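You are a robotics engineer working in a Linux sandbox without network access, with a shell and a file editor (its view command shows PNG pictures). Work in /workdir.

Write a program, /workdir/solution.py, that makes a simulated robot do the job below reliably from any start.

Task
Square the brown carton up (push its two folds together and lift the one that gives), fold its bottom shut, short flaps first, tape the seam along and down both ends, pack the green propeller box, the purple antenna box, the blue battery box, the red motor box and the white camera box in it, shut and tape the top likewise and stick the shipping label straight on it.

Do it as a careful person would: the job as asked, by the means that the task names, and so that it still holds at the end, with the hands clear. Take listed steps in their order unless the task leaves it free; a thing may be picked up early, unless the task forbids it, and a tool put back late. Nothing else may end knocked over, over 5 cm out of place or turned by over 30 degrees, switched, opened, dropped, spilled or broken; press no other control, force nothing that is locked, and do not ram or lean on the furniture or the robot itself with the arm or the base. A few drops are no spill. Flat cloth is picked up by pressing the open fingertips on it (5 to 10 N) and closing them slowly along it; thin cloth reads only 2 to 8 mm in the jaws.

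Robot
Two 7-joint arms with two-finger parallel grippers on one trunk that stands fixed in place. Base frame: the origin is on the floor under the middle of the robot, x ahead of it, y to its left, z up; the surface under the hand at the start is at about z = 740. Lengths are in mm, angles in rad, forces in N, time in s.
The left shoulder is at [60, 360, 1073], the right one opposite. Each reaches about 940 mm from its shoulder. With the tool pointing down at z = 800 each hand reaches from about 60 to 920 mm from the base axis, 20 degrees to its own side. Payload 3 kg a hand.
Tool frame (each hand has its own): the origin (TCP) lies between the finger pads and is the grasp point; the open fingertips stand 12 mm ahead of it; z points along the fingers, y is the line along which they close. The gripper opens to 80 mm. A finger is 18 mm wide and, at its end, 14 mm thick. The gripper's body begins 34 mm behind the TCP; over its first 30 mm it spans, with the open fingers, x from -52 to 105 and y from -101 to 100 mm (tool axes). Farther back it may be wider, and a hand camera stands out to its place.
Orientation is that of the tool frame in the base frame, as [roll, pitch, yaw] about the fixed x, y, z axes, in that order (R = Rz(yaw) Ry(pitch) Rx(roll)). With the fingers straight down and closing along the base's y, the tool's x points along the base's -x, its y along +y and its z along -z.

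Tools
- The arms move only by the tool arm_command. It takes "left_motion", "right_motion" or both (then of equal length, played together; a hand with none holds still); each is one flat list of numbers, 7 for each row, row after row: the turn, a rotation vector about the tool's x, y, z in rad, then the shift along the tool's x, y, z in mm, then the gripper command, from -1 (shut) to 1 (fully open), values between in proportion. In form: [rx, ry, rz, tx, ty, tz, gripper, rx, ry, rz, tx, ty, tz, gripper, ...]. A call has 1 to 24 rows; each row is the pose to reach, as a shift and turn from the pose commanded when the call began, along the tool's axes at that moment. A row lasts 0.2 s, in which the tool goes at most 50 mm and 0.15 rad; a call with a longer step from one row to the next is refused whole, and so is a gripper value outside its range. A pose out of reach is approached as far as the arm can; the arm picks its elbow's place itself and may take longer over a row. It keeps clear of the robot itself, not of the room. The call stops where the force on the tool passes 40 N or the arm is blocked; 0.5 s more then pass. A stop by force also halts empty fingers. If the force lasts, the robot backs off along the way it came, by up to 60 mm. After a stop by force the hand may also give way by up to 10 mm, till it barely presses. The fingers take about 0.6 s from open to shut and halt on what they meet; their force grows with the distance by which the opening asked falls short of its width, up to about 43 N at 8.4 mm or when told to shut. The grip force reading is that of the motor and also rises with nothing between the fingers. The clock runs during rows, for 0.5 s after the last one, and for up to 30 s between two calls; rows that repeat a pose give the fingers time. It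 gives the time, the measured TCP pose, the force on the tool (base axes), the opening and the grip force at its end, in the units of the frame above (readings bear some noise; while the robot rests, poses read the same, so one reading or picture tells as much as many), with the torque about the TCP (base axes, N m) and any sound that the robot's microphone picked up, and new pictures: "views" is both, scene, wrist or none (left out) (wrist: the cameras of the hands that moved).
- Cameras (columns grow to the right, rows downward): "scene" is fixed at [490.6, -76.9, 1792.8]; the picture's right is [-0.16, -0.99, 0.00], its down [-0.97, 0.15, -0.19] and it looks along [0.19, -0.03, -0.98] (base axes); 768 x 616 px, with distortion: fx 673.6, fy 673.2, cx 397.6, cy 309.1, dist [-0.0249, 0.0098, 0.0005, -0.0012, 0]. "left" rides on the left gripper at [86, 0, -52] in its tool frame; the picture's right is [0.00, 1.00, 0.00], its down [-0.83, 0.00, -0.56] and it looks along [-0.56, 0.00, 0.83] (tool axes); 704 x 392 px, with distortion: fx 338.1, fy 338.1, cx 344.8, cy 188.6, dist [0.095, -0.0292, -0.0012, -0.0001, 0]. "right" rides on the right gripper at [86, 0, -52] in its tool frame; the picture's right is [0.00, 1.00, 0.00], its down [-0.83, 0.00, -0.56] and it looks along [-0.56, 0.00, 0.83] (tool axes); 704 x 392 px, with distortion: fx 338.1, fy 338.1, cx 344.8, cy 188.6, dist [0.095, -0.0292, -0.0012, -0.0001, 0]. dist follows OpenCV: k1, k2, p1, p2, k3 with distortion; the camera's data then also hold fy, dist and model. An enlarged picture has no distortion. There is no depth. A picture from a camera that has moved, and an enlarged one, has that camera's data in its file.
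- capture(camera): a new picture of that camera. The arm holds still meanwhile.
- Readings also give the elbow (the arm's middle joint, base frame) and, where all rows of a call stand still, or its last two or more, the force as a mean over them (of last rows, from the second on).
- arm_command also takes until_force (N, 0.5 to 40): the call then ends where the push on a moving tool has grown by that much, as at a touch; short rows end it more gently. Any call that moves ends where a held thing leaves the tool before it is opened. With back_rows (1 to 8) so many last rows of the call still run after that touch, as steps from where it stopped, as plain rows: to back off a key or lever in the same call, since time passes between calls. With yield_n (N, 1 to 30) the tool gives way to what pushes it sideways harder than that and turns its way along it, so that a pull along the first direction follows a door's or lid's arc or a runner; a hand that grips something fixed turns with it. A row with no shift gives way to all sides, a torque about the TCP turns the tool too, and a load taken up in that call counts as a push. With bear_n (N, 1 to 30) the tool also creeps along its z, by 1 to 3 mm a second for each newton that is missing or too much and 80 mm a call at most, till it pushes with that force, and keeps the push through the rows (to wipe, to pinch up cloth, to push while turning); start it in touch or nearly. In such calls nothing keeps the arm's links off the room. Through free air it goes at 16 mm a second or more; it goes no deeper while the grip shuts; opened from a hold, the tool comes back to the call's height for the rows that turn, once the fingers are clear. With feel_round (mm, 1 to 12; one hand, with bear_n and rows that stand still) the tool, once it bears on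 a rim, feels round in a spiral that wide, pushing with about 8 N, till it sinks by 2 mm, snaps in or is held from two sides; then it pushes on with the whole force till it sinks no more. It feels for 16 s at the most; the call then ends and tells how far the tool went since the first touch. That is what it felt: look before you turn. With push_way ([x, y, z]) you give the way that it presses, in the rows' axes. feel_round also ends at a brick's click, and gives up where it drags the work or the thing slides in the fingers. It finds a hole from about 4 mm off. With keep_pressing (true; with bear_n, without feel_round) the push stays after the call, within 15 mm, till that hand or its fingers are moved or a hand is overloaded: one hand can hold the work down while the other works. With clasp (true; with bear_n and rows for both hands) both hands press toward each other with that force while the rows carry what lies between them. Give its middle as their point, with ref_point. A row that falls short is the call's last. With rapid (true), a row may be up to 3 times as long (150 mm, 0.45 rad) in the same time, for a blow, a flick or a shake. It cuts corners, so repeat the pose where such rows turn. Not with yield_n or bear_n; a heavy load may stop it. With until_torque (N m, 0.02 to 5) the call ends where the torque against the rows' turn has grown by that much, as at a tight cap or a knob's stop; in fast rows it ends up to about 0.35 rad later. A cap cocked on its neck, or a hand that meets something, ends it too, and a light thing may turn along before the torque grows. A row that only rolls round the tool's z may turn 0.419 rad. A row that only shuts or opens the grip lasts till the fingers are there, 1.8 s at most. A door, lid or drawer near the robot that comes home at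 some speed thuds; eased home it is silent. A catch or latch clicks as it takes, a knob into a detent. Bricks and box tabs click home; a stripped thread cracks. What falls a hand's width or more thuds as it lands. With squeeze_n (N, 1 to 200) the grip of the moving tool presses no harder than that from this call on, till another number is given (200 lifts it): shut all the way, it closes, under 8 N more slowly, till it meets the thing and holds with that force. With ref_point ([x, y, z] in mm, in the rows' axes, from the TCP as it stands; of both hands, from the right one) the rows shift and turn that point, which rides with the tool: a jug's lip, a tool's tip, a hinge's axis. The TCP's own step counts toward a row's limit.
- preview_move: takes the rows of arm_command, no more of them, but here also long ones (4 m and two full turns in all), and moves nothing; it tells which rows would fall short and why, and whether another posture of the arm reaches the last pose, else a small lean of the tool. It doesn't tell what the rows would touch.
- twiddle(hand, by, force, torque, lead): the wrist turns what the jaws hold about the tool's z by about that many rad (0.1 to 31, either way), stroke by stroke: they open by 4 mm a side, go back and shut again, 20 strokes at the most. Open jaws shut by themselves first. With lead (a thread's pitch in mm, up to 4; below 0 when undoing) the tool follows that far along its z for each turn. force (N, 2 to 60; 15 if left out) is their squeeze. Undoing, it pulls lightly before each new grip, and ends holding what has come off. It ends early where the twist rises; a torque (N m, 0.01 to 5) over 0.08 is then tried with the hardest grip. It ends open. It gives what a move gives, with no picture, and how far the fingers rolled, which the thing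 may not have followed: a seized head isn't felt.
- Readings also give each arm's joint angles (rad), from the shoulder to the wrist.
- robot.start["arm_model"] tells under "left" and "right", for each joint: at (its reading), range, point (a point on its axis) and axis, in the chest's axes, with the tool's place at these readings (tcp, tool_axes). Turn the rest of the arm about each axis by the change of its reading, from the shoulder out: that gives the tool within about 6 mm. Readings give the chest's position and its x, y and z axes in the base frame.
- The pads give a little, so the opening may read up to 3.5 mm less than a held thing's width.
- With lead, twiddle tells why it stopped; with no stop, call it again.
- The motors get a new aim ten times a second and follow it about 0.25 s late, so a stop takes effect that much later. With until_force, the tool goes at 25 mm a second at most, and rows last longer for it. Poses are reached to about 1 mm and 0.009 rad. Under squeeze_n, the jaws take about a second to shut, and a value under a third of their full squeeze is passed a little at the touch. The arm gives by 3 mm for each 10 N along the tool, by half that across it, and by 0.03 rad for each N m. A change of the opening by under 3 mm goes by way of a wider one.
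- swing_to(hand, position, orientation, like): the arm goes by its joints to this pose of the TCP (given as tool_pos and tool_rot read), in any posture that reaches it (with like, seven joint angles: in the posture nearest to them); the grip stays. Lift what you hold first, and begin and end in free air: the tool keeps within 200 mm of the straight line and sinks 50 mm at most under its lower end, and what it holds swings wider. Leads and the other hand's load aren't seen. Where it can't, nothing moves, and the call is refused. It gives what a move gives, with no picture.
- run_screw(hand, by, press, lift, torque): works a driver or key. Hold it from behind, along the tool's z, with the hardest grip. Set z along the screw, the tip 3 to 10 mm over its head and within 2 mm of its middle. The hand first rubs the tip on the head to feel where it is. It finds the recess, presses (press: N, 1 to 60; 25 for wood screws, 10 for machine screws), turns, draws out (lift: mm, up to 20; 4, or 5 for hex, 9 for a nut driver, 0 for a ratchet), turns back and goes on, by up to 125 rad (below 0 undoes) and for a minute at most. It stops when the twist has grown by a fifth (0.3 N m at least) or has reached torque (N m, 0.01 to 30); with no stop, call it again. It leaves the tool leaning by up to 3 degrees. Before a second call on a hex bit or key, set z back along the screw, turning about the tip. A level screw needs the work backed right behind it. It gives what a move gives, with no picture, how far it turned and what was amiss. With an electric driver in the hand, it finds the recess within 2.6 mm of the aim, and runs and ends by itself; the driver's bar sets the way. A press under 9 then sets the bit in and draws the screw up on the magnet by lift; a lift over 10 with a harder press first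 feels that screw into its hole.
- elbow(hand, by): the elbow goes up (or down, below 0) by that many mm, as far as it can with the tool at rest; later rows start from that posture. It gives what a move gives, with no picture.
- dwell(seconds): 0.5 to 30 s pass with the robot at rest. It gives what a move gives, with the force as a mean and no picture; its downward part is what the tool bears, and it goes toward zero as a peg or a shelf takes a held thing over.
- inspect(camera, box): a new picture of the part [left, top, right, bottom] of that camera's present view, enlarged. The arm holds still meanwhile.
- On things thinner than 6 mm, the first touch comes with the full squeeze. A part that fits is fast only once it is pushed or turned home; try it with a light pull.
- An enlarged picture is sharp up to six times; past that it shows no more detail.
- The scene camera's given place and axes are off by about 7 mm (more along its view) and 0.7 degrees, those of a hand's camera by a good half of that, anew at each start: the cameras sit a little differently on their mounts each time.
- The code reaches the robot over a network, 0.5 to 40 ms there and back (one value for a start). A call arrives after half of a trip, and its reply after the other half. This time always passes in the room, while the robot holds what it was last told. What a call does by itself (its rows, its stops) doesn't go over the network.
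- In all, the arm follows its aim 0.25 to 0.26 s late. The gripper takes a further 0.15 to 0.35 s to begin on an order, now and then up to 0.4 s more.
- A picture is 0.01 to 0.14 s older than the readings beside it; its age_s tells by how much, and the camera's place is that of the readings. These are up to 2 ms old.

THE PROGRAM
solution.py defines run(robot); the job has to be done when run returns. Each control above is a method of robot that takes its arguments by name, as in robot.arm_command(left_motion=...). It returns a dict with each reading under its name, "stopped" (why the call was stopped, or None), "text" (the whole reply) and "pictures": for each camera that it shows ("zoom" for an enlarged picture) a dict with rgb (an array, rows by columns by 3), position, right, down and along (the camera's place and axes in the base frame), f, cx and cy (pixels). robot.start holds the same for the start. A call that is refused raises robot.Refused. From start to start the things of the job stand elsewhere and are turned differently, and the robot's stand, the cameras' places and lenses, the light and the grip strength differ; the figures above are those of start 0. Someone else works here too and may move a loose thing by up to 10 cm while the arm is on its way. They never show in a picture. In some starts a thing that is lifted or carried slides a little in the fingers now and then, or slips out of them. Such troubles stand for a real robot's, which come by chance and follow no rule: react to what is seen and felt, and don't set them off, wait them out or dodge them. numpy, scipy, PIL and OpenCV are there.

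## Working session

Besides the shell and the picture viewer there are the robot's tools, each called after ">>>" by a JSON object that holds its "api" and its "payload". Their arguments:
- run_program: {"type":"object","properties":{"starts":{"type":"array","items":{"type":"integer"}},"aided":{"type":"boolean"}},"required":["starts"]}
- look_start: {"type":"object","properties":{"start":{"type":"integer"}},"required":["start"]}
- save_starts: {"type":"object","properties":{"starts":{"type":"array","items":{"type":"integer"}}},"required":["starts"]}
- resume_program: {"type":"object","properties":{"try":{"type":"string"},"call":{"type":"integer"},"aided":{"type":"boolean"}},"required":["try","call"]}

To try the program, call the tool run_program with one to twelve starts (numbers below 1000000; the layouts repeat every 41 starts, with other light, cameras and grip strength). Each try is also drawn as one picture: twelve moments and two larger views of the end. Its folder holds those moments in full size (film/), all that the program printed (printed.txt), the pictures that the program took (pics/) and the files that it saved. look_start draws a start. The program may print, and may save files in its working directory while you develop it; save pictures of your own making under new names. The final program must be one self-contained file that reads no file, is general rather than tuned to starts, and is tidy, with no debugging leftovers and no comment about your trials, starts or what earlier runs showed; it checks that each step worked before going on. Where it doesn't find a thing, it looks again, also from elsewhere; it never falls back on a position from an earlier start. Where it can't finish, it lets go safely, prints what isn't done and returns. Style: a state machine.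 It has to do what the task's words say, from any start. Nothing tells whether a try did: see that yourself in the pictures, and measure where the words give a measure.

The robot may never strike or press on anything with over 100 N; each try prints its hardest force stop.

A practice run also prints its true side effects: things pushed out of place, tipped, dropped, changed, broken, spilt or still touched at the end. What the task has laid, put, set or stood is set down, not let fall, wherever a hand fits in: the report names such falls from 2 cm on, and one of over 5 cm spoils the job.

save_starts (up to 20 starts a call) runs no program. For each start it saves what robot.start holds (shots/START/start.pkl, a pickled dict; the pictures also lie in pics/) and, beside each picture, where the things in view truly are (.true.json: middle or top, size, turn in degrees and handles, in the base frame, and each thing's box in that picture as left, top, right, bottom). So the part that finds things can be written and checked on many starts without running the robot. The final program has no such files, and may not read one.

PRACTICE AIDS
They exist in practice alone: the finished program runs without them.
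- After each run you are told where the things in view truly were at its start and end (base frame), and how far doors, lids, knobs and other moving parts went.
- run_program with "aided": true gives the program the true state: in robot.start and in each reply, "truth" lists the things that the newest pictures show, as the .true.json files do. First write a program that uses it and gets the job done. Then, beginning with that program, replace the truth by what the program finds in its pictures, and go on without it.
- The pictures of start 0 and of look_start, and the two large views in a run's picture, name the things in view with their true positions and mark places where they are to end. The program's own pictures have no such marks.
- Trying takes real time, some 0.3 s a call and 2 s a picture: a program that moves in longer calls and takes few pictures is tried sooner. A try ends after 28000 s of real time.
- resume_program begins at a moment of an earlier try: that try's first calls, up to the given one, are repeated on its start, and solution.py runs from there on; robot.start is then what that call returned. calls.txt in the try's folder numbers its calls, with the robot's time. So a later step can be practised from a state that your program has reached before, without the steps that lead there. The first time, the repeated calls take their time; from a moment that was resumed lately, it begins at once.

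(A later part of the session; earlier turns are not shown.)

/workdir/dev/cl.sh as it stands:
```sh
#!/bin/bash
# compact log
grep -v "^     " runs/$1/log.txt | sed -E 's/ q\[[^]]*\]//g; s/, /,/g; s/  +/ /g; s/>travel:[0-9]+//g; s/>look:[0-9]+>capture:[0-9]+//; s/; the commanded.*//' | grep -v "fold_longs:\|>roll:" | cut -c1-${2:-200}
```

```bash
cd /workdir && dev/cl.sh 074_start2 | head -24; cat src/20*
```

```text
STATE fetch_gun call 173 t 0
174 t337 fetch_gun:2113>locate_carton:1675>pictures_from:1641 | L [512.9,33.8,1158.6] F[-0.2,0.8,0.3] o79.6 | R [509.8,-312.3,1159.0] F[-0.8,-0.7,-0.6] o79.7
175 t337 capture fetch_gun:2113>locate_carton:1675>pictures_from:1642 left
176 t337 capture fetch_gun:2113>locate_carton:1675>pictures_from:1642 right
 FIT inv [512.8,-141.1,32.6] [83,-3,46,46] sk4 ev 0.42 cpu 2 true y-149 t90 mid[513.5,-141.0] bbf=90.3 bw=92.5 fbf=90.4 lbf=92.7 lw=87.5 rbf=93.8 rw=87.5
177 t342 fetch_gun:2114>rest:1729 | L [498.9,482.9,1107.7] F[1.1,-0.2,0.2] o79.6
178 t342 capture fetch_gun:2115>find:1708 right
 REC gun True [688.3,-278.1,-127.7] -90 err [999.0] cpu 0.8 true []
TROUBLE fetch_gun Trouble('found no way to get at the gun')
179 t344 let_go:1827>withdraw:1813 | R [510.1,-318.4,1193.0] F[0.4,0.4,-0.5] o79.7
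180 t345 let_go:1827>withdraw:1813 | L [500.0,483.9,1141.3] F[-0.1,1.0,-0.6] o79.6
181 t346 let_go:1827>unload:1820>grip:1264 | R [509.8,-318.4,1193.0] F[-0.1,0.7,-0.1] o79.7
182 t348 let_go:1827>unload:1820>grip:1264 | L [499.9,483.8,1141.1] F[0.3,-0.6,-0.4] o79.6
183 t350 let_go:1827 | R [499.3,-579.7,1110.6] F[0.4,0.1,-0.4] o79.7
184 t352 let_go:1827 | L [500.5,479.6,1110.8] F[-0.7,0.1,0.9] o79.6
185 t354 let_go:1827 | R [500.7,-580.5,1109.5] F[-0.6,-0.3,0.2] o79.7
STATE fetch_gun call 185 t 354
186 t356 fetch_gun:2113>locate_carton:1675>pictures_from:1641 | L [511.4,35.0,1153.9] F[-0.7,0.5,-0.2] o79.6 | R [514.2,-315.4,1156.5] F[-0.2,0.7,-0.9] o79.7
187 t356 capture fetch_gun:2113>locate_carton:1675>pictures_from:1642 left
188 t356 capture fetch_gun:2113>locate_carton:1675>pictures_from:1642 right
 FIT inv [512.8,-141.5,32.4] [82,-3,46,47] sk4 ev 0.42 cpu 3 true y-149 t90 mid[513.5,-141.0] bbf=90.3 bw=92.5 fbf=90.4 lbf=92.7 lw=87.5 rbf=93.8 rw=87.5
189 t363 fetch_gun:2114>rest:1729 | L [500.4,480.2,1107.6] F[-0.3,0.1,0.6] o79.6
190 t363 capture fetch_gun:2115>find:1708 right
 REC gun True [691.8,-280.1,-125.4] -90 err [999.0] cpu 1.0 true []

# ---------------------------------------------------------------- shapes of the things

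CARD = 3.6                      # thickness of the card
HALF_LONG, HALF_SHORT = 106.8, 76.8     # from the carton's middle to the middle of a wall
FLAP = 75.0
LONG_HINGE, SHORT_HINGE = 50.5, 46.9    # from half the walls' height to the flaps' hinges
SHUT, AJAR = (90, 90, 90, 90), (90, 90, 50, 50)     # the angles of flaps that lie flat, and that have sprung back
MIDDLE = {'inverted': TABLE + 126.2, 'upright': TABLE + 52.2}    # half the walls' height
BOXES = {'green': (104, 36, 24), 'purple': (88, 28, 26), 'blue': (72, 38, 32),
         'red': (44, 44, 34), 'white': (40, 40, 32)}
LABEL_HEIGHT = TABLE + 75
# The tape gun in its own frame: the nose along +x, the side plate at -z.
HANDLE = Block.spanning((-152, -25), (-28.6, -6.6), (-13, 13), 'red')
GUN_HULL = [HANDLE, Block.spanning((-50, 154), (-64, -15), (-29, 29)), Block.spanning((-18, 90), (-15, 62), (-29, 29))]
ROLL, ROLLER = np.array([36, 8, 0]), np.array([142, -51, 0])
ROLLER_RADIUS = 12.0
# The ways in which the gun can lie: the height of its origin, its slope and its roll. Then the roll of the hand that
# tips it toward the first of them, and the height at which that hand can let go.
Lie = namedtuple('Lie', 'height slope roll tip release')
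READY = Lie(29, 0, 0, 0, 29)
GUN_LIES = [READY, Lie(27, 0, 180, 75, 100), Lie(49, 21, -90, 50, 70), Lie(46, 6.7, 90, -50, 66)]


class Shape:
    """What a thing looks like about its place: solid blocks, further edges and spots of known colour.

    The hull is the room that it takes, and the tops are points at which a finger can drag it.
    """

    def __init__(self, blocks=(), lines=(), spots=(), hull=None, spacing=8, tops=()):
        self.blocks, self.spots, self.spacing, self.tops = list(blocks), list(spots), spacing, tops
        self.lines = np.concatenate([b.edges() for b in blocks] + [np.reshape(lines, (-1, 2, 3))])
        self.hull = self.blocks if hull is None else hull


def box_shape(colour, size):
    length, width, height = size
    return Shape([Block([0, 0, TABLE + height / 2], [length / 2, width / 2, height / 2], colour=colour)], spacing=4,
                 tops=[(x, 0, TABLE + height) for x in (0, 16 - length / 2, length / 2 - 16)])


def flat_shape():
    """The folded carton: the short panel lies on top at +y, the long one at -y."""
    low, high = TABLE + 7.5, TABLE + 12
    lines = [([-125.5, -180, high], [125.5, -180, high]), ([-122, 180, low], [122, 180, low])]
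    for s in (-1, 1):
        lines += [([s * 125.5, -180, high], [s * 125.5, 28, high]), ([s * 122, 32, high - 2], [s * 122, 180, low])]
        lines += [([s * 52, y, high - 1], [s * 122, y, high - 1]) for y in (28, 28, 32, 32)]
    inside = [(x, y, high) for x in (-105, 0, 105) for y in (-160, -60, 80, 160)]
    return Shape(lines=lines, spots=[('brown', np.array(inside, float))],
                 hull=[Block.spanning((-126, 126), (-183, 183), (TABLE, high + 1))])


def carton_shape(attitude, flaps=(0, 0, 0, 0), skew=0.0):
    """The opened carton, its long walls along x when it stands and along y when it lies.

    The upper flaps at -x, +x, -y and +y, the first four blocks, are bent inward by the given angles.
    """
    lean = rot(Z, -skew)
    sides = [(X * s * HALF_LONG, lean @ rot(Z, 90 - 90 * s), 73, SHORT_HINGE) for s in (-1, 1)]
    sides += [(lean @ Y * s * HALF_SHORT, rot(Z, 90 * s), 105, LONG_HINGE) for s in (-1, 1)]
    below = 0 if attitude == 'upright' else FLAP
    blocks = []
    for (centre, axes, half, hinge), angle in zip(sides, flaps):
        bent = rot(Y, -angle)
        blocks.append(Block(Z * hinge + bent @ Z * FLAP / 2, (CARD / 2, half, FLAP / 2), bent).carried(centre, axes))
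    for centre, axes, half, hinge in sides:
        blocks.append(Block(centre - Z * below / 2, (CARD / 2, half + 2, hinge + below / 2), axes))
    if attitude == 'lying':
        middle = TABLE + CARD / 2 + HALF_SHORT * np.cos(np.radians(skew))
        return Shape([b.carried(Z * middle, np.column_stack([Y, Z, X])) for b in blocks], spacing=10)
    return Shape([b.carried(Z * MIDDLE[attitude], np.eye(3)) for b in blocks], spacing=10)


def gun_frame(lie):
    return (TABLE + lie.height) * Z, rot(Y, -lie.slope) @ rot(X, lie.roll)


def gun_shape(lie):
    """The tape gun as it shows from above."""
    origin, axes = gun_frame(lie)
    hub = origin + axes @ ROLL

    def upper(parts):
        """Those of some points or lines that lie above the roll's middle."""
        parts = origin + np.array(parts) @ axes.T
        return parts[parts[..., 2].reshape(len(parts), -1).min(1) > hub[2]]

    plate = [(x, y, -28) for x, y in ((-36, 22), (66, 22), (144, -48), (138, -58), (100, -48), (-35, -31))]
    lines = outline(plate) + outline(circle(*ROLLER[:2], 25, ROLLER_RADIUS, 10))
    for radius in (37, 54):
        lines += outline(circle(*ROLL[:2], 25, radius)) + outline(circle(*ROLL[:2], -25, radius))[1:9]
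    spots = [('orange', upper([*circle(*ROLL[:2], 25, 46, 12), *circle(*ROLL[:2], -25, 46, 12)[1:6]]))]
    spots += [('red', upper(circle(*ROLL[:2], 25, 27, 12)))] * (lie == READY)
    return Shape([HANDLE.carried(origin, axes)], upper(lines), spots, [b.carried(origin, axes) for b in GUN_HULL],
                 spacing=6, tops=[hub + (54 if lie.slope else 28) * Z])


def feeder_shape():
    """The label on its feeder, the free end at -x."""
    body = Block.spanning((-18, 88), (-58, 58), (TABLE, LABEL_HEIGHT - 1.5))
    label = Block.spanning((-50, 50), (-31, 31), (LABEL_HEIGHT - 0.2, LABEL_HEIGHT), 'white')
    beside = [(x, y, LABEL_HEIGHT) for x, y in ((0, 45), (0, -45), (40, 45), (40, -45), (70, 35), (70, 0), (70, -35))]
    return Shape([body, label], spots=[('dark', np.array(beside))], spacing=6,
                 hull=[Block.spanning((-27, 91), (-60, 60), (TABLE, LABEL_HEIGHT)), label])


def label_shape(z):
    return Shape([Block([0, 0, z], [50, 31, .1], colour='white')], spacing=5)


def board_shape():
    """The instruction board, its foot along y at x = 0."""
    axes = rot(Y, 28)
    face = Block(Z * TABLE + axes @ [1, 0, 148], (1, 210, 148), axes, 'white')
    return Shape([face], spacing=12, hull=[face.grown(2), Block.spanning((100, 193), (-210, 210), (TABLE, TABLE + 200))])


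def shirts_shape():
    pile = Block.spanning((-122, 122), (-108, 108), (TABLE, TABLE + 62), 'orange')
    return Shape([pile], spacing=15, hull=[pile.grown(6)])


def pads_shape(opening):
    """Edges of the dark finger pads, in the tool's frame."""
    lines = []
    for s in (-1, 1):
        face, back = s * (opening / 2 + 2), s * (opening / 2 + 9.2)
        lines += [([9.2, back, 9.3], [9.2, back, -4.3]), ([9.2, back - s * .3, -4.3], [-9.2, back - s * .3, -4.3]),
                  ([9.2, face, 10], [9.2, back - s, 10]), ([-9.2, face, -4.3], [-9.2, back, -4.3])]
    return np.array(lines, float)


def finger_blocks(opening):
    """The fingers, a little enlarged, in the tool's frame."""
    blocks = []
    for s in (-1, 1):
        face = opening / 2
        blocks += [Block.spanning((-11, 11), (s * (face - 2), s * (face + 16)), (-8, 13)),
                   Block.spanning((-12, 12), (s * (face + 4), s * (face + 22)), (-14, -2)),
                   Block.spanning((-12, 12), (s * (face + 6), s * (face + 29)), (-36, -9))]
    return blocks
```

View /workdir/runs/074_start2/film.png

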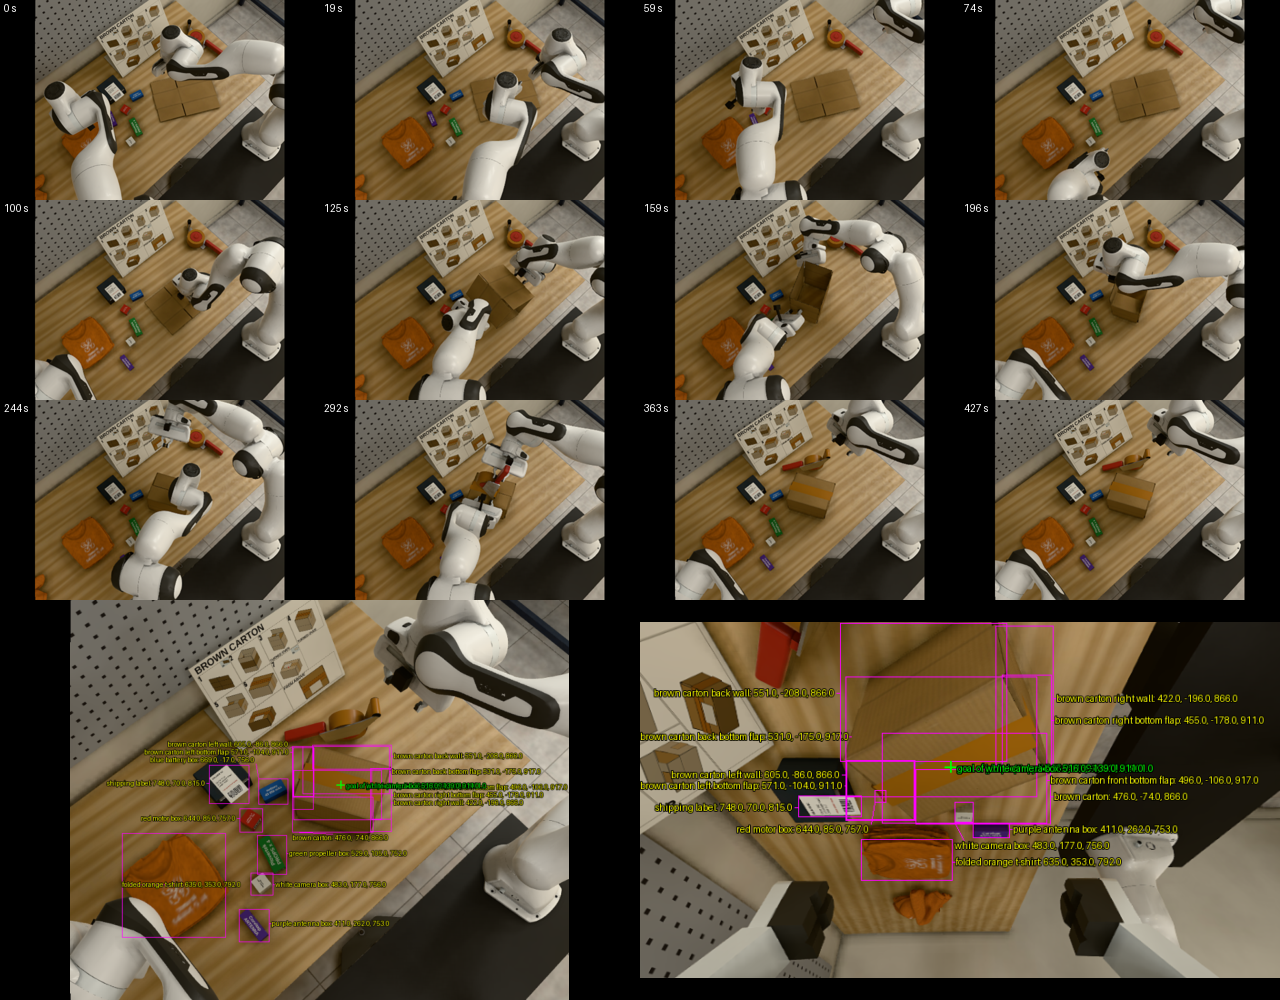

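```bash
cd /workdir && cat src/30*
```

```text
# ---------------------------------------------------------------- vision

EDGE_BINS = 12                  # directions of edges that are told apart
UNSEEN = 0.15                   # what a point out of sight counts for
Fit = namedtuple('Fit', 'place extra edges colour seen')


def ramp(value, zero, one):
    return np.clip((value - zero) / (one - zero), 0, 1)


# Colours, from the logarithms of red/green, blue/green and brightness, each relative to the table's.
COLOURS = {
    'red': lambda a, b, v: ramp(a, .35, .6) * ramp(b, -.8, -.5),
    'green': lambda a, b, v: ramp(a, -.25, -.45) * ramp(b, .3, .1),
    'blue': lambda a, b, v: ramp(a, -.35, -.55) * ramp(b, .45, .65),
    'purple': lambda a, b, v: ramp(a, -.3, -.15) * ramp(b, .45, .65),
    'orange': lambda a, b, v: ramp(b, -.45, -.75),
    'white': lambda a, b, v: ramp(b, .08, .2) * ramp(b, .7, .55) * ramp(a, -.5, -.35) * ramp(v, -.8, -.4),
    'brown': lambda a, b, v: ramp(np.abs(a), .25, .15) * ramp(b, .22, .12) * ramp(b, -.7, -.5),
    'wood': lambda a, b, v: COLOURS['brown'](a, b, v) * ramp(v, -1.1, -.7),
    'dark': lambda a, b, v: ramp(v, -.4, -.7) * ramp(b, -.2, .1),
}


class View:
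    """An undistorted picture with its camera, and maps of its edges and colours."""

    def __init__(self, picture):
        self.eye = np.array(picture['position'], float)
        self.axes = np.column_stack([picture['right'], picture['down'], picture['along']])
        self.focal = np.array([picture['f'], picture.get('fy', picture['f'])])
        self.centre = np.array([picture['cx'], picture['cy']])
        self.height, self.width = picture['rgb'].shape[:2]
        lens = np.array([[self.focal[0], 0, self.centre[0]], [0, self.focal[1], self.centre[1]], [0, 0, 1]])
        u, v = cv2.initUndistortRectifyMap(lens, np.array(picture.get('dist', np.zeros(5)), float), None, lens,
                                           (self.width, self.height), cv2.CV_32FC1)
        self.rgb = cv2.remap(picture['rgb'], u, v, cv2.INTER_CUBIC, borderMode=cv2.BORDER_REPLICATE)
        self.valid = (u > 2) & (u < self.width - 3) & (v > 2) & (v < self.height - 3)
        self.valid[[0, -1]] = self.valid[:, [0, -1]] = False
        self.wood = np.zeros(3)
        self.tool = None
        self.maps = {}

    def remount(self, turn, shift):
        """Turn and shift the camera in the frame of its tool."""
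        origin, axes, _ = self.tool
        self.eye = origin + axes @ (turn @ axes.T @ (self.eye - origin) + shift)
        self.axes = axes @ turn @ axes.T @ self.axes

    def project(self, points):
        seen = (points - self.eye) @ self.axes
        return self.centre + self.focal * seen[..., :2] / np.maximum(seen[..., 2:], 1.0)

    def on_plane(self, pixels, z):
        pixels = np.asarray(pixels, float)
        rays = np.concatenate([(pixels - self.centre) / self.focal, np.ones_like(pixels[..., :1])], -1) @ self.axes.T
        return self.eye + rays * (z - self.eye[2]) / np.minimum(rays[..., 2:], -1e-3)

    def cover(self, blocks):
        """Leave out the parts of the picture that these blocks fill."""
        mask = np.zeros((self.height, self.width), np.uint8)
        for block in blocks:
            corners = block.corners()
            ahead = (corners - self.eye) @ self.axes[:, 2] > 10
            if ahead.sum() > 3:
                cv2.fillConvexPoly(mask, cv2.convexHull(self.project(corners[ahead]).astype(np.int32)), 1)
        self.valid &= mask == 0

    def tones(self):
        if 'tones' not in self.maps:
            red, green, blue = np.moveaxis(np.log(cv2.GaussianBlur(self.rgb.astype(np.float32), (0, 0), .8) + 4), -1, 0)
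            self.maps['tones'] = np.stack([red - green, blue - green, green])
        return self.maps['tones']

    def colour(self, name):
        if name not in self.maps:
            share = COLOURS[name](*(self.tones() - self.wood[:, None, None].astype(np.float32)))
            self.maps[name] = np.where(self.valid, share, .3).astype(np.float32)
        return self.maps[name]

    def edges(self, spread=0):
        """Per direction, how surely a sharp edge runs through each pixel, or within the spread of it."""
        if ('edges', spread) in self.maps:
            return self.maps['edges', spread]
        if spread:
            near = np.ones((2 * spread + 1,) * 2, np.uint8)
            maps = [cv2.GaussianBlur(cv2.dilate(m, near), (0, 0), spread / 2) - cv2.blur(m, (41, 41))
                    for m in self.edges()]
        else:
            picture = np.log(self.rgb.astype(np.float32) + 12)
            fine, broad = (self.gradient_forms(picture, sigma) for sigma in (.9, 3.))
            maps = []
            for angle in np.arange(EDGE_BINS) * np.pi / EDGE_BINS:
                weights = np.float32([np.cos(angle) ** 2, np.sin(2 * angle), np.sin(angle) ** 2])
                across = np.maximum(fine @ weights, 0)
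                along = np.maximum(fine[..., 0] + fine[..., 2] - across, 0)
                sharp = np.sqrt(across) - .7 * np.sqrt(along) - np.sqrt(np.maximum(broad @ weights, 0))
                sharp = np.maximum(sharp - .003, 0)
                maps.append(sharp / (sharp + .025))
        self.maps['edges', spread] = np.where(self.valid, np.array(maps), np.float32(UNSEEN))
        return self.maps['edges', spread]

    @staticmethod
    def gradient_forms(picture, sigma):
        smooth = cv2.GaussianBlur(picture, (0, 0), sigma)
        du, dv = (cv2.Sobel(smooth, cv2.CV_32F, *order, scale=1 / 8) for order in ((1, 0), (0, 1)))
        return np.stack([cv2.transform(p, np.full((1, 3), 1 / 3)) for p in (du * du, du * dv, dv * dv)], -1)

    def index(self, pixels):
        u = np.clip(pixels[..., 0] + .5, 0, self.width - 1).astype(np.int32)
        return np.clip(pixels[..., 1] + .5, 0, self.height - 1).astype(np.int32), u

    def sweep(self, points, shifts):
        """The pixels' flat indices of points (columns) under each of many shifts (rows)."""
        a, b = np.float32((points - self.eye) @ self.axes).T, np.float32(shifts @ self.axes).T[..., None]
        nearness = 1 / np.maximum(a[2] + b[2], 1)
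        u, v = (np.clip((a[k] + b[k]) * nearness * float(self.focal[k]) + float(self.centre[k] + .5), 0, size - 1)
                for k, size in enumerate((self.width, self.height)))
        return v.astype(np.int32) * self.width + u.astype(np.int32)

    def tones_at(self, points):
        rows, columns = self.index(self.project(points))
        return self.tones()[:, rows, columns]

    def colour_at(self, name, points):
        return self.colour(name)[self.index(self.project(points))]

    def crossings(self, points, tangents):
        """For points of edges: their pixels, the normals in the picture and the normals' bins."""
        pixels = self.project(points)
        way = self.project(points + tangents) - pixels
        normals = unit(np.stack([-way[:, 1], way[:, 0] + 1e-9], -1))
        bins = np.round(np.arctan2(normals[:, 1], normals[:, 0]) * EDGE_BINS / np.pi).astype(int) % EDGE_BINS
        return pixels, normals, bins

    def edges_at(self, pixels, bins):
        """Edge evidence at pixels (points by offsets), interpolated."""
        u = np.clip(pixels[..., 0], 0, self.width - 1)
        v = np.clip(pixels[..., 1], 0, self.height - 1) + bins[:, None] * self.height
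        return cv2.remap(self.edges().reshape(-1, self.width), u.astype(np.float32), v.astype(np.float32),
                         cv2.INTER_LINEAR)

    def blobs(self, name, z, least):
        """Where the larger patches of a colour lie, if at this height."""
        mask = cv2.morphologyEx((self.colour(name) > .5).astype(np.uint8), cv2.MORPH_CLOSE, np.ones((5, 5), np.uint8))
        _, _, stats, centres = cv2.connectedComponentsWithStats(mask)
        found = []
        for area, centre in zip(stats[1:, cv2.CC_STAT_AREA], centres[1:]):
            point = self.on_plane(centre, z)
            size = area * (np.linalg.norm(point - self.eye) / self.focal[0]) ** 2
            if size > least:
                found.append((point, size))
        return found


def in_sight(view, points, blocks):
    pulled = points + unit(view.eye - points) * .8
    free = np.ones(len(points), bool)
    for block in blocks:
        free &= ~block.grown(-.05).blocks_sight(view.eye, pulled)
    return free


def placed(blocks, place):
    return [b.carried(place(), place.axes) for b in blocks]


def visible_edges(view, shape, place, screens=(), thin=1):
    """The samples of a shape's edges that nothing hides from this view."""
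    which, share = sample_lines(shape.lines, shape.spacing * thin)
    points = place.all(points_on(shape.lines, which, share))
    free = in_sight(view, points, placed(shape.blocks, place) + list(screens))
    return which[free], share[free]


def colour_probes(view, shape, place, screens=()):
    """Local points that should show a colour (+1), and points just outside the outline that should not (-1)."""
    probes = [(name, points, 1) for name, points in shape.spots]
    eye = place.local(view.eye)
    for block in shape.blocks:
        if block.colour:
            rim = shape.spacing
            inner, outer = block.grown(-rim).edges(), block.grown(rim).edges()
            inner, outer = (points_on(e, *sample_lines(e, 3 * rim)) for e in (inner, outer))
            probes += [(block.colour, inner, 1),
                       (block.colour, outer[~block.grown(rim / 2).blocks_sight(eye, outer, np.inf)], -1)]
    probes = [(n, p[in_sight(view, place.all(p), screens)], s) for n, p, s in probes]
    return [p for p in probes if len(p[1])]


def colour_score(view, probes, place, shifts):
    """How well the colours agree, from -1 to 1, for each shift of the place."""
    total, count = np.zeros(len(shifts)), 0
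    for name, points, sign in probes:
        total += sign * view.colour(name).take(view.sweep(place.all(points), shifts)).mean(1)
        count += sign > 0
    return total / max(count, 1)


def search(shape, views, about, radius, turns, screens=(), keep=3):
    """The most likely places within a radius of a place, with headings turned by the given angles."""
    step = max(shape.spacing * .8, radius / 25)
    steps = np.arange(-(radius // step), radius // step + 1) * step
    shifts = np.array([(x, y, 0) for x in steps for y in steps])
    scores = np.zeros((len(turns), len(shifts)))
    for view in views:
        spread = int(np.clip(.6 * step * view.focal[0] / np.linalg.norm(view.eye - about(z=TABLE + 40)), 2, 12))
        for row, turn in zip(scores, turns):
            place = about.moved(turn=turn)
            which, share = visible_edges(view, shape, place, screens, thin=2.5)
            if len(which):
                points = place.all(points_on(shape.lines, which, share))
                bins = view.crossings(points, unit(np.diff(shape.lines[which], axis=1)[:, 0]) @ place.axes.T)[2]
                row += view.edges(spread).take(view.sweep(points, shifts) + bins * view.valid.size).mean(1)
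            row += .5 * colour_score(view, colour_probes(view, shape, place, screens), place, shifts)
    found = []
    for rank in np.argsort(scores, axis=None)[:-300:-1]:
        turn, shift = np.unravel_index(rank, scores.shape)
        place = Place(*(about.xy + shifts[shift, :2]), about.yaw + turns[turn])
        if all(place.gap(p) > 2.5 * step or abs(wrap(place.yaw - p.yaw)) > 15 for p in found):
            found.append(place)
        if len(found) == keep:
            break
    return found


def align(lines_of, values, spans, views, samples_of):
    """Refine parameters till the lines that they give lie on the pictures' edges.

    The first three parameters are searched together and the others one by one, in narrowing ranges.
    """
    values, spans = np.array(values, float), np.array(spans, float)
    grid = np.array(list(itertools.product(np.linspace(-1, 1, 9), repeat=3)))
    line = np.linspace(-1, 1, 25)
    for scale in (1, .45, .18, .06):
        lines = lines_of(values)
        nudged = [lines_of(values + .01 * d) for d in np.diag(spans)]
        profiles, slopes = [], []
        for view in views:
            which, share = samples_of(view, values)
            points = points_on(lines, which, share)
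            pixels, normals, bins = view.crossings(points, unit(lines[which, 1] - lines[which, 0]))
            inside = view.valid[view.index(pixels)]
            if inside.sum() < 5:
                continue
            slope = np.column_stack([((view.project(points_on(n, which, share)) - pixels) * normals).sum(1)
                                     for n in nudged])[inside] * 100 * scale
            reach = np.abs(slope[:, :3]).sum(1).mean() * 2 + 2
            offsets = np.linspace(-reach, reach, 81)
            profile = view.edges_at(pixels[inside, None] + normals[inside, None] * offsets[:, None], bins[inside])
            blur = max(.4, np.abs(slope[:, :3]).max(1).mean() / 7) * 40 / reach
            profiles.append(cv2.GaussianBlur(profile, (2 * int(3 * blur + 1) + 1, 1), blur))
            slopes.append(slope * 40 / reach)
        if not profiles:
            break
        profile, slope = np.concatenate(profiles), np.concatenate(slopes)
        rows = np.arange(len(profile))

        def best(trials):
            columns = np.clip(trials @ slope.T + 40.5, 0, 80).astype(np.int32)
            return trials[np.argmax(profile[rows, columns].mean(1) - 1e-4 * (trials ** 2).sum(1))]

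        step = best(np.pad(grid, ((0, 0), (0, len(values) - 3))))
        for k in range(3, len(values)):
            step = best(step + np.outer(line, np.eye(len(values))[k]))
        values += step * spans * scale
    return values


def judge(shape, place, views, screens=()):
    """How well edges and colours agree with the shape at this place, and how much of it the best view shows."""
    edges, colours, seen = [], [], []
    for view in views:
        which, share = visible_edges(view, shape, place, screens)
        points = place.all(points_on(shape.lines, which, share))
        pixels, normals, bins = view.crossings(points, unit(np.diff(shape.lines[which], axis=1)[:, 0]) @ place.axes.T)
        inside = view.valid[view.index(pixels)]
        if inside.sum() > 5:
            across = pixels[inside, None] + normals[inside, None] * np.linspace(-1, 1, 3)[:, None]
            edges.append(view.edges_at(across, bins[inside]).max(1).mean())
            colours.append(colour_score(view, colour_probes(view, shape, place, screens), place, np.zeros((1, 3)))[0])
            seen.append(inside.mean())
    if not seen:
        return 0.0, 0.0, 0.0
    weights = np.square(seen)
    return np.average(edges, weights=weights), np.average(colours, weights=weights), max(seen)


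def refine(make, views, place, extra=(), extra_spans=(), screens=(), span=None):
    """Fit a shape's place, and the further parameters of its maker, from a near guess."""
    shape = make(*extra)
    size = np.abs(shape.lines[..., :2]).max()
    span = span or shape.spacing

    def lines_of(values):
        return Place(*values[:3]).all(make(*values[3:]).lines)

    def samples_of(view, values):
        return visible_edges(view, make(*values[3:]), Place(*values[:3]), screens)

    values = align(lines_of, [*place, *extra], [span, span, np.degrees(span / size), *extra_spans], views, samples_of)
    place, extra = Place(*values[:3]), tuple(values[3:])
    return Fit(place, extra, *judge(make(*extra), place, views, screens))


def merit(fit):
    return (fit.edges + fit.colour) * min(1.0, .3 + fit.seen)


def calibrate(view, origin, axes, opening):
    """How the hand's camera truly sits, from its view of the pads: a shift in the tool's axes and a roll.

    Also gives how well the pads' outline was matched.
    """
    pads = pads_shape(opening)
    which, share = sample_lines(pads, 1.0)
    local = points_on(pads, which, share)
    points = origin + local @ axes.T
    pixels, normals, bins = view.crossings(points, unit(np.diff(pads[which], axis=1)[:, 0]) @ axes.T)
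    middles = view.project(origin + np.outer(np.sign(local[:, 1]), Y * (opening / 2 + 3)) @ axes.T)
    outward = 2.5 * normals * np.sign(((pixels - middles) * normals).sum(1, keepdims=True))
    shifts = np.array(list(itertools.product(np.arange(-14, 14.1), repeat=3)))
    trials = view.project(points - (shifts @ axes.T)[:, None])
    bright = np.where(view.valid, view.tones()[2], np.nan)
    contrast = np.clip(bright[view.index(trials + outward)] - bright[view.index(trials - outward)], -.8, .8)
    guess = shifts[np.argmax(np.nan_to_num(contrast, nan=.2).mean(1))]

    def lines_of(values):
        return view.eye + (origin + (pads - values[:3]) @ axes.T - view.eye) @ rot(view.axes[:, 2], values[3])

    values = align(lines_of, [*guess, 0], [1.5, 1.5, 1.5, 1], [view], lambda *_: (which, share))
    pixels = view.project(points_on(lines_of(values), which, share))
    return values[:3], values[3], view.edges_at(pixels[:, None], bins).mean()


def best_fit(make, views, guesses, **options):
    fits = [refine(make, views, guess, **options) for guess in guesses]
    return max(fits, key=merit, default=None)


def find_near(shape, views, place, screens=()):
    return refine(lambda: shape, views, search(shape, views, place, 16, np.arange(-6, 7, 3), screens, keep=1)[0],
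                  screens=screens)


def patches(views, colour, z, least, most):
    """Places on the table where patches of a colour and of about the right size are seen."""
    found = []
    for view in views:
        for point, size in view.blobs(colour, z, least):
            on_table = 200 < point[0] < 1150 and -850 < point[1] < 750
            if size < most and on_table and all(np.linalg.norm(point - p) > 20 for p in found):
                found.append(point)
    return found


def showing(views, point):
    return [v for v in views if v.valid[v.index(v.project(point))]]


def find_box(views, colour, size, screens=()):
    length, width, height = size
    shape, fits = box_shape(colour, size), []
    turns = np.arange(0, 90 if length == width else 180, 7.5)
    for point in patches(views, colour, TABLE + height / 2, .2 * length * width, 4 * length * width):
        near = showing(views, point)
        guesses = search(shape, near, Place(*point[:2], 0), 20, turns, screens, keep=2)
        fits.append(best_fit(lambda: shape, near, guesses, screens=screens))
    return max(fits, key=merit, default=None)


def find_gun(views, lie, screens=()):
    """Find the gun from a red patch: the roll's hub if that faces up, else the handle."""
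    shape, fits = gun_shape(lie), []
    mark = shape.spots[-1][1].mean(0) if lie == READY else shape.blocks[0].centre
    for point in patches(views, 'red', mark[2], 1800, 9000):
        near = showing(views, point)
        poses = [Place(*point[:2], yaw).moved(*-mark[:2]) for yaw in range(-180, 180, 5)]
        pose = max(poses, key=lambda p: sum(colour_score(v, colour_probes(v, shape, p), p, np.zeros((1, 3)))[0]
                                            for v in near))
        guesses = search(shape, near, pose, 25, np.arange(-12, 13, 3), screens, keep=1)
        fits.append(best_fit(lambda: shape, near, guesses, screens=screens))
    return max(fits, key=merit, default=None)


def find_feeder(views):
    shape, fits = feeder_shape(), []
    for point in patches(views, 'white', LABEL_HEIGHT, 1500, 12000):
        near = showing(views, point)
        if any(v.colour_at('dark', circle(*point, 55)).mean() > .35 for v in near):
            fits.append(best_fit(lambda: shape, near, search(shape, near, Place(*point[:2], 0), 25,
                                                             np.arange(-180, 180, 8), keep=2)))
    return max(fits, key=merit, default=None)


def find_large(shape, views, about, radius, turns):
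    """Find a large thing in a wide area: roughly first, then finely."""
    return max((find_near(shape, views, rough) for rough in search(shape, views, about, radius, turns, keep=4)),
               key=merit)


def find_table_edge(views):
    """The x of the table's near edge, where the floor's colour gives way to the wood's."""
    xs = np.arange(100, 560, 4)
    points = np.array([[(x, y, TABLE) for y in range(-600, 400, 20)] for x in xs], float)
    wood = np.mean([view.colour_at('wood', points).mean(1) for view in views], axis=0)
    return float(xs[np.argmax(np.correlate(wood, np.repeat([-1, 1], 10), 'valid')) + 10])


def support(views, lines, blocks, spacing):
    """How many samples of these lines lie on edges, less a toll for each one in sight."""
    which, share = sample_lines(lines, spacing)
    points, tangents = points_on(lines, which, share), unit(np.diff(lines[which], axis=1)[:, 0])
    total = 0.0
    for view in views:
        pixels, normals, bins = view.crossings(points, tangents)
        free = in_sight(view, points, blocks) & view.valid[view.index(pixels)]
        if free.any():
            across = pixels[free, None] + normals[free, None] * np.linspace(-1.5, 1.5, 4)[:, None]
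            total += (view.edges_at(across, bins[free]).max(1) - .25).sum()
    return total


def find_flaps(views, attitude, place, flaps, skew):
    """The angles of the upper flaps, each tried over its whole range; a hidden one keeps its guess."""
    flaps = list(flaps)
    for k in (2, 3, 0, 1):
        def score(angle):
            blocks = placed(carton_shape(attitude, flaps[:k] + [angle] + flaps[k + 1:], skew).blocks, place)
            return support(views, blocks[k].edges(), blocks, 8) - 2 * min(1, abs(angle - flaps[k]) / 30)
        flaps[k] = max(np.arange(-100, 101, 3), key=score)
    return flaps


def find_carton(views, attitude, about, flaps, skew, radius):
    """Fit the opened carton. Gives the fit, the angles of the flaps and the skew. Shut flaps are taken to stay so."""
    def make(skew, *angles):
        return carton_shape(attitude, angles or flaps, skew)

    shape, loose = make(skew), () if flaps == SHUT else flaps
    guesses = search(shape, views, about, radius, np.arange(-30, 31, 5)) if radius else [about]
    guesses = [search(shape, views, guess, 17, np.arange(-6, 7, 3), keep=1)[0] for guess in guesses]
    fit = best_fit(make, views, guesses, extra=(skew, *loose), extra_spans=(8, *[10] * len(loose)))
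    if loose and attitude != 'lying':
        loose = find_flaps(views, attitude, fit.place, fit.extra[1:], fit.extra[0])
        fit = refine(make, views, fit.place, (fit.extra[0], *loose), (3, 4, 4, 4, 4), span=5)
    return fit, fit.extra[1:] or flaps, fit.extra[0]


def area_inside(view, colour, place):
    """How many square mm of a colour lie in the upright carton."""
    floor = np.array([(x, y, TABLE + 45) for x in range(-96, 97, 4) for y in range(-68, 69, 4)], float)
    return 16 * np.sum(view.colour_at(colour, place.all(floor)) > .5)


def tape_cover(view, place, points):
    """The share of these points on the carton's middle plane beside which the colour differs from the bare card's."""
    middle, *sides = (view.tones_at(place.all(points + y * Y)) for y in (8, -42, 42))
    return np.mean(np.min([np.linalg.norm(middle - side, axis=0) for side in sides], axis=0) > .1)


class Eyes:
    """Takes pictures and keeps what is known of the cameras: their true mounting and the table's colour in each."""

    def __init__(self, robot, arms):
        self.robot, self.arms = robot, arms
        self.mounts = {hand: (np.eye(3), np.zeros(3)) for hand in HANDS}
        self.wood = {}
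        self.given = {}             # each camera's stated place and axes, in its tool's frame
        for hand in HANDS:
            view, tool = View(robot.start['pictures'][hand]), arms.pose(hand)
            self.given[hand] = (view.eye - tool.point) @ tool.axes, tool.axes.T @ view.axes

    def capture(self, hand):
        view = View(self.robot.capture(camera=hand)['pictures'][hand])
        eye, axes = self.given[hand]
        tool = view.axes @ np.linalg.inv(axes)
        view.tool = view.eye - tool @ eye, tool, self.arms.opening(hand)
        return view

    def look(self, hand):
        view = self.capture(hand)
        origin, axes, opening = view.tool
        view.wood = self.wood.get(hand, view.wood)
        view.remount(*self.mounts[hand])
        view.cover([block.carried(origin, axes) for block in finger_blocks(opening)])
        return view

    def mount(self, hand):
        """Correct a hand camera's place by its view of the open fingers. Tells whether they were seen well."""
        view = self.capture(hand)
        origin, axes, _ = view.tool
        shift, roll, evidence = calibrate(view, *view.tool)
        if evidence > .35:
            eye, turn = (view.eye - origin) @ axes, rot(view.axes[:, 2] @ axes, roll)
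            self.mounts[hand] = turn, shift + eye - turn @ eye
        return evidence > .35

    def trim(self, hand, views, shape, place):
        """Correct the camera's remaining tilt, in these views too: the last two must agree on a flat thing's place."""
        fits = [refine(lambda: shape, [view], place) for view in views[-2:]]
        if min(fit.edges for fit in fits) < .4 or min(fit.seen for fit in fits) < .45:
            return
        point = place(z=TABLE + 10)
        drifts = []
        for view in views[-2:]:
            moves = np.cross(view.axes.T[:2], point - view.tool[0])
            ray = point - view.eye
            drifts.append((moves - np.outer(moves[:, 2], ray / ray[2]))[:, :2].T)
        tilt = np.linalg.solve(drifts[0] - drifts[1], fits[1].place.xy - fits[0].place.xy)
        if np.linalg.norm(tilt) < .03:
            turn = Rotation.from_rotvec(views[0].axes[:, :2] @ tilt @ views[0].tool[1]).as_matrix()
            self.mounts[hand] = tuple(turn @ part for part in self.mounts[hand])
            for view in views:
                view.remount(turn, np.zeros(3))

    def learn_wood(self, camera, views):
        points = np.array([(x, y, TABLE) for x in range(420, 800, 10) for y in range(-650, 300, 10)], float)
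        tones = [view.tones_at(points)[:, view.valid[view.index(view.project(points))]] for view in views]
        self.wood[camera] = np.median(np.hstack(tones), axis=1)
        for view in views:
            view.wood = self.wood[camera]
```

```bash
cd /workdir && cat dev/tc.py | head -50; cat dev/wrap.py | head -150
```

```text
import re,os
exec(open('/workdir/dev/lib.py').read())
from PIL import Image
def run_view(run,call):
    d='/workdir/runs/'+run; rec=[json.loads(l) for l in open(d+'/truth.jsonl')]; calls=[r[0] for r in rec]
    files=sorted((f for f in glob.glob(d+'/pics/*.png') if not os.path.basename(f).startswith('000')),key=lambda f:int(os.path.basename(f).split('_')[0]))
    files=files[len(files)-len(calls):]; k=calls.index(call); f=files[k]
    pic=json.load(open(f[:-4]+'.json')); pic['rgb']=np.array(Image.open(f).convert('RGB'))
    if 'fx' in pic and 'f' not in pic: pic['f']=pic['fx']
    v=View(pic); h=rec[k][1]; st=rec[k][3]
    R=v.axes@CT.T; o=v.eye-R@[86.42,-.08,-51.85]; v.tool=(o,R,st['open'][h])
    v.remount(np.array(st['mounts'][h][0]),np.array(st['mounts'][h][1])); v.wood=np.array(st['wood'].get(h,[0,0,0]))
    v.cover([b.carried(o,R) for b in finger_blocks(st['open'][h])]); return v,rec[k]
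def tape_cases():
    for lg in sorted(glob.glob('/workdir/runs/0[5-9]*/log.txt')):
        run=lg.split('/')[-2]; L=open(lg).read().split('\n')
        for i,l in enumerate(L):
            if 'tape_cover' in l and 'tape_cover' not in L[i-1]:
                fit=[x for x in L[:i] if x.startswith('   FIT')][-1]; caps=[int(x.split()[0]) for x in L[:i] if 'capture check_tape' in x and 'locate_carton' not in x][-2:]
                m=re.match(r'\s+FIT (\w+) \[(.*?)\]',fit)
                yield run,caps,{'inv':'inverted','upr':'upright'}[m[1]],Place(*map(float,m[2].split(','))),[float(x.split()[1]) for x in L[i:i+4]]
if __name__=='__main__':
    for run,caps,att,place,cov in tape_cases():
        out=[]
        try:
            for h,c in zip(HANDS,caps):
                v,_=run_view(run,c); top=top_of(att)
                seam = np.array([(x * SIDE[h], 0, top) for x in range(0, 96, 5)], float)
                end = np.array([(108.6 * SIDE[h], 0, top - down) for down in range(15, 46, 3)], float)
                for P in (seam,end):
                    mid,*sides=(v.tones_at(place.all(P+y*Y)) for y in (0,-42,42))
                    out.append(np.median(mid-(sides[0]+sides[1])/2,axis=1))
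        except Exception as e: print(run,repr(e)); continue
        print(run,att[:3],cov,*out)


# ======== development logging (not part of the final program)
import re as _re, json as _json, time as _time, hashlib as _hl, traceback as _tb, sys as _sys
from numpy import array, float32, float64
_LOG = open('log.txt', 'w')
def _log(*a): print(*a, file=_LOG, flush=True)
def _r(v, n=1): return np.round(np.array(v, float), n).tolist()
class _Robot:
    def __init__(s, robot):
        s._r, s.start, s.Refused, s.n, s.t, s.truth = robot, robot.start, robot.Refused, FIRST_CALL, 0, {}
    def __getattr__(s, name):
        def call(**kw):
            r = getattr(s._r, name)(**kw); s.n += 1; s.t = r.get('time', s.t)
            f = _sys._getframe(1); st = []
            while f and f.f_code.co_name != 'run':
                st.append('%s:%d' % (f.f_code.co_name, f.f_lineno)); f = f.f_back
            st = [x for x in st[::-1] if not x.startswith(('move:', 'go:', '_', '<', 'wrapped'))]
            t = '%d t%.0f %s %s' % (s.n, s.t, name if name != 'arm_command' else '', '>'.join(st))
            if name == 'capture':
                tr = r.get('truth') or []
                s.truth.update({x['name'].replace('brown carton', 'c'): x for x in tr})
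                open('truth.jsonl', 'a').write(_json.dumps([s.n, kw['camera'], tr, s.job_state()]) + '\n')
                t += ' ' + kw['camera']
            else:
                for h in HANDS:
                    if h + '_motion' in kw or kw.get('hand') == h:
                        t += ' | %s %s F%s o%.1f q%s' % (h[0].upper(), _r(r[h + '_tool_pos']), _r(r[h + '_contact_force']), r[h + '_opening'], _r(r[h + '_joint angles'], 2))
                    elif np.linalg.norm(r[h + '_contact_force']) > 3.5: t += ' | (%s F%s)' % (h[0], _r(r[h + '_contact_force'], 0))
                odd = [l for l in r['text'].split('\n') if l.strip() and not _re.match(r'(time|left_|right_|chest|truth|stopped|\w+ joints allow|stops so far)', l)]
                if odd: t += ' TEXT ' + ' // '.join(odd).replace('out of reach, approached as far as the arm can', 'OOR')[:330]
                if r.get('stopped'): t += ' STOP ' + r['stopped'][:110]
                if r.get('sound'): t += ' SOUND ' + str(r['sound'])
            _log(t)
            return r
        return call
    def job_state(s):
        j = s.job
        return {'mounts': {h: [m.tolist() for m in v] for h, v in j.eyes.mounts.items()}, 'wood': {h: v.tolist() for h, v in j.eyes.wood.items()},
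                'carton': j.carton and [j.carton.attitude, list(j.carton.place), list(j.carton.flaps), j.carton.skew], 'open': {h: j.arms.opening(h) for h in HANDS}}
def _true_carton(T):
    try:
        v = T['c']; out = 'true y%.0f t%s ' % (v['yaw'], v.get('tilt'))
        w = [np.array(T[k]['centre']) for k in ('c left wall', 'c right wall') if k in T]
        if len(w) == 2: out += 'mid%s ' % _r((w[0] + w[1])[:2] / 2)
        return out + ' '.join('%s=%g' % (''.join(x[0] for x in n.split()[1:]), v['now']) for n, v in sorted(T.items()) if 'now' in v and abs(v['now']) > 3)
    except KeyError: return ''
def _wrap(cls, name, after):
    old = getattr(cls, name)
    def wrapped(self, *a, **k):
        t0 = _time.process_time(); r = old(self, *a, **k); after(self, a, r, _time.process_time() - t0); return r
    setattr(cls, name, wrapped)
def _fc(j, a, r, t):
    _log('     fit', r[0].attitude, _r(r[0].place), _r(r[0].flaps, 0), 'skew %.1f ev %.2f rad %d cpu %.1f' % (r[0].skew, r[1], a[2], t)); j._ev = max(getattr(j, '_ev', 0), r[1])
_wrap(Job, 'fit_carton', _fc)
def _lc(j, a, r, t):
    c = j.carton; _log('   FIT', c.attitude[:3], _r(c.place), *([] if c.attitude == 'flat' else [[int(x) for x in c.flaps], 'sk%.0f' % c.skew]), 'ev %.2f cpu %.0f' % (j._ev, t), _true_carton(j.robot.truth)); j._ev = 0
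_wrap(Job, 'locate_carton', _lc)
def _rec(j, a, r, t):
    n = a[0]; tr = [v for k, v in j.robot.truth.items() if k.startswith({'gun': 'red tape', 'feeder': 'shipping', 'red': 'red motor'}.get(n, n))]
    p = j.table.places.get(n); e = [999]
    if r and tr: e = [*(p.xy - tr[0]['centre'][:2]), wrap(p.yaw - tr[0]['yaw'], 90)]
    _log('     rec' if max(np.abs(e)) < 4 else '   REC', n, r, _r(p or []), *([j.table.lies[n].roll] if n == 'gun' else []), 'err', _r(e), 'cpu %.1f' % t, 'true', tr and (tr[0]['centre'], tr[0]['yaw'] + 90 * (n != 'gun'), tr[0].get('tilt')))
_wrap(Job, 'recognise', _rec)
_wrap(Table, 'rearrangement', lambda j, a, r, t: _log('   MOVE', r.name, r.hand, r.way, _r(r.start.point), _r(r.place), 'cpu %.1f' % t))
_wrap(Table, 'gun_move', lambda j, a, r, t: _log('   MOVE', r.name, j.lies['gun'], r.way, _r(r.start.point), _r(r.place), 'cpu %.1f' % t))
_wrap(Table, 'choose_squaring_place', lambda j, a, r, t: _log('   PLAN edge', j.edge, 'spot', _r(j.spot), 'sq', _r(r), {k: _r(j.places[k], 0) for k in ('board', 'shirts')}))
_wrap(Eyes, 'trim', lambda j, a, r, t: _log('     MOUNT', a[0], _r(np.degrees(Rotation.from_matrix(j.mounts[a[0]][0]).as_rotvec()), 2), _r(j.mounts[a[0]][1])))
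_wrap(Eyes, 'mount', lambda j, a, r, t: _log('     MOUNT0' if r else '   MOUNT0', a[0], r, _r(np.degrees(Rotation.from_matrix(j.mounts[a[0]][0]).as_rotvec()), 2), _r(j.mounts[a[0]][1])))
def _wrapf(name, fmt):
    old = globals()[name]
    def wrapped(*a, **k):
        r = old(*a, **k); s = fmt(a, r)
        if s: _log('    ' if name == 'sure' else '  ', name, s)
        return r
    globals()[name] = wrapped
_wrapf('sure', lambda a, r: a[0] and '%s e%.2f c%.2f s%.2f' % (_r(a[0].place), a[0].edges, a[0].colour, a[0].seen))
_wrapf('tape_cover', lambda a, r: '%.2f' % r)
_wrapf('area_inside', lambda a, r: r and '%s %d' % (a[1], r))
def _snapshot(j):
    with np.printoptions(threshold=10 ** 9, precision=6, linewidth=10 ** 9):
        return repr({'job': {k: getattr(j, k) for k in ('carton', 'squaring_place', 'route', 'loads', 'clasping', 'todo', 'look_alike', 'gun_way')}, 'eyes': {'mounts': j.eyes.mounts, 'wood': j.eyes.wood},
                     'table': {k: getattr(j.table, k) for k in ('edge', 'lies', 'places', 'spot', 'gun_home')}, 'arms': {'aim': j.arms.aim}})
class _Stop(BaseException): pass
def _state(name):
    old = getattr(Job, name)
    def wrapped(j):
        if name == STOP_AT[0]:
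            STOP_AT[1] -= 1
        open('states.jsonl', 'a').write(_json.dumps([j.robot.n, name, _snapshot(j)]) + '\n')
        if name == STOP_AT[0] and STOP_AT[1] <= 0: raise _Stop
        _log('STATE', name, 'call', j.robot.n, 't %.0f' % j.robot.t)
        try: return old(j)
        except Exception as e:
            _log('TROUBLE', name, repr(e)); _TR.append(1)
            if len(_TR) > MAX_TROUBLE: print('dev stop:', name, e, 'call', j.robot.n); _log(_tb.format_exc()); raise _Stop
            raise
    setattr(Job, name, wrapped)
_TR = []
for _n in [n for n in vars(Job)][list(vars(Job)).index('survey'):]:
    if callable(vars(Job)[_n]) and not _n.startswith('_'): _state(_n)
def run(robot):
    global SAVED, FIRST_CALL
    if SAVED:
        SAVED = min(SAVED, key=lambda x: abs(x[3] - robot.start['time'])); FIRST_CALL = SAVED[0]
        for h in HANDS: robot.start.setdefault('pictures', {})[h] = robot.capture(camera=h)['pictures'][h]
        FIRST_CALL += 2
    r = _Robot(robot); j = r.job = Job(r)
    if SAVED:
        d = eval(SAVED[2])
        for k, o in (('job', j), ('eyes', j.eyes), ('table', j.table), ('arms', j.arms)): vars(o).update(d[k])
        j.table.lies.update(d['table'].get('sizes', {})); j.table.gun_home = j.table.gun_home or j.table.places['gun']
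    try: j.run(*SAVED[1:2])
    except _Stop: pass
    except Exception: _log(_tb.format_exc()); print(_tb.format_exc()[-600:])
    print('end t %.0f calls %d' % (r.t, r.n))
```

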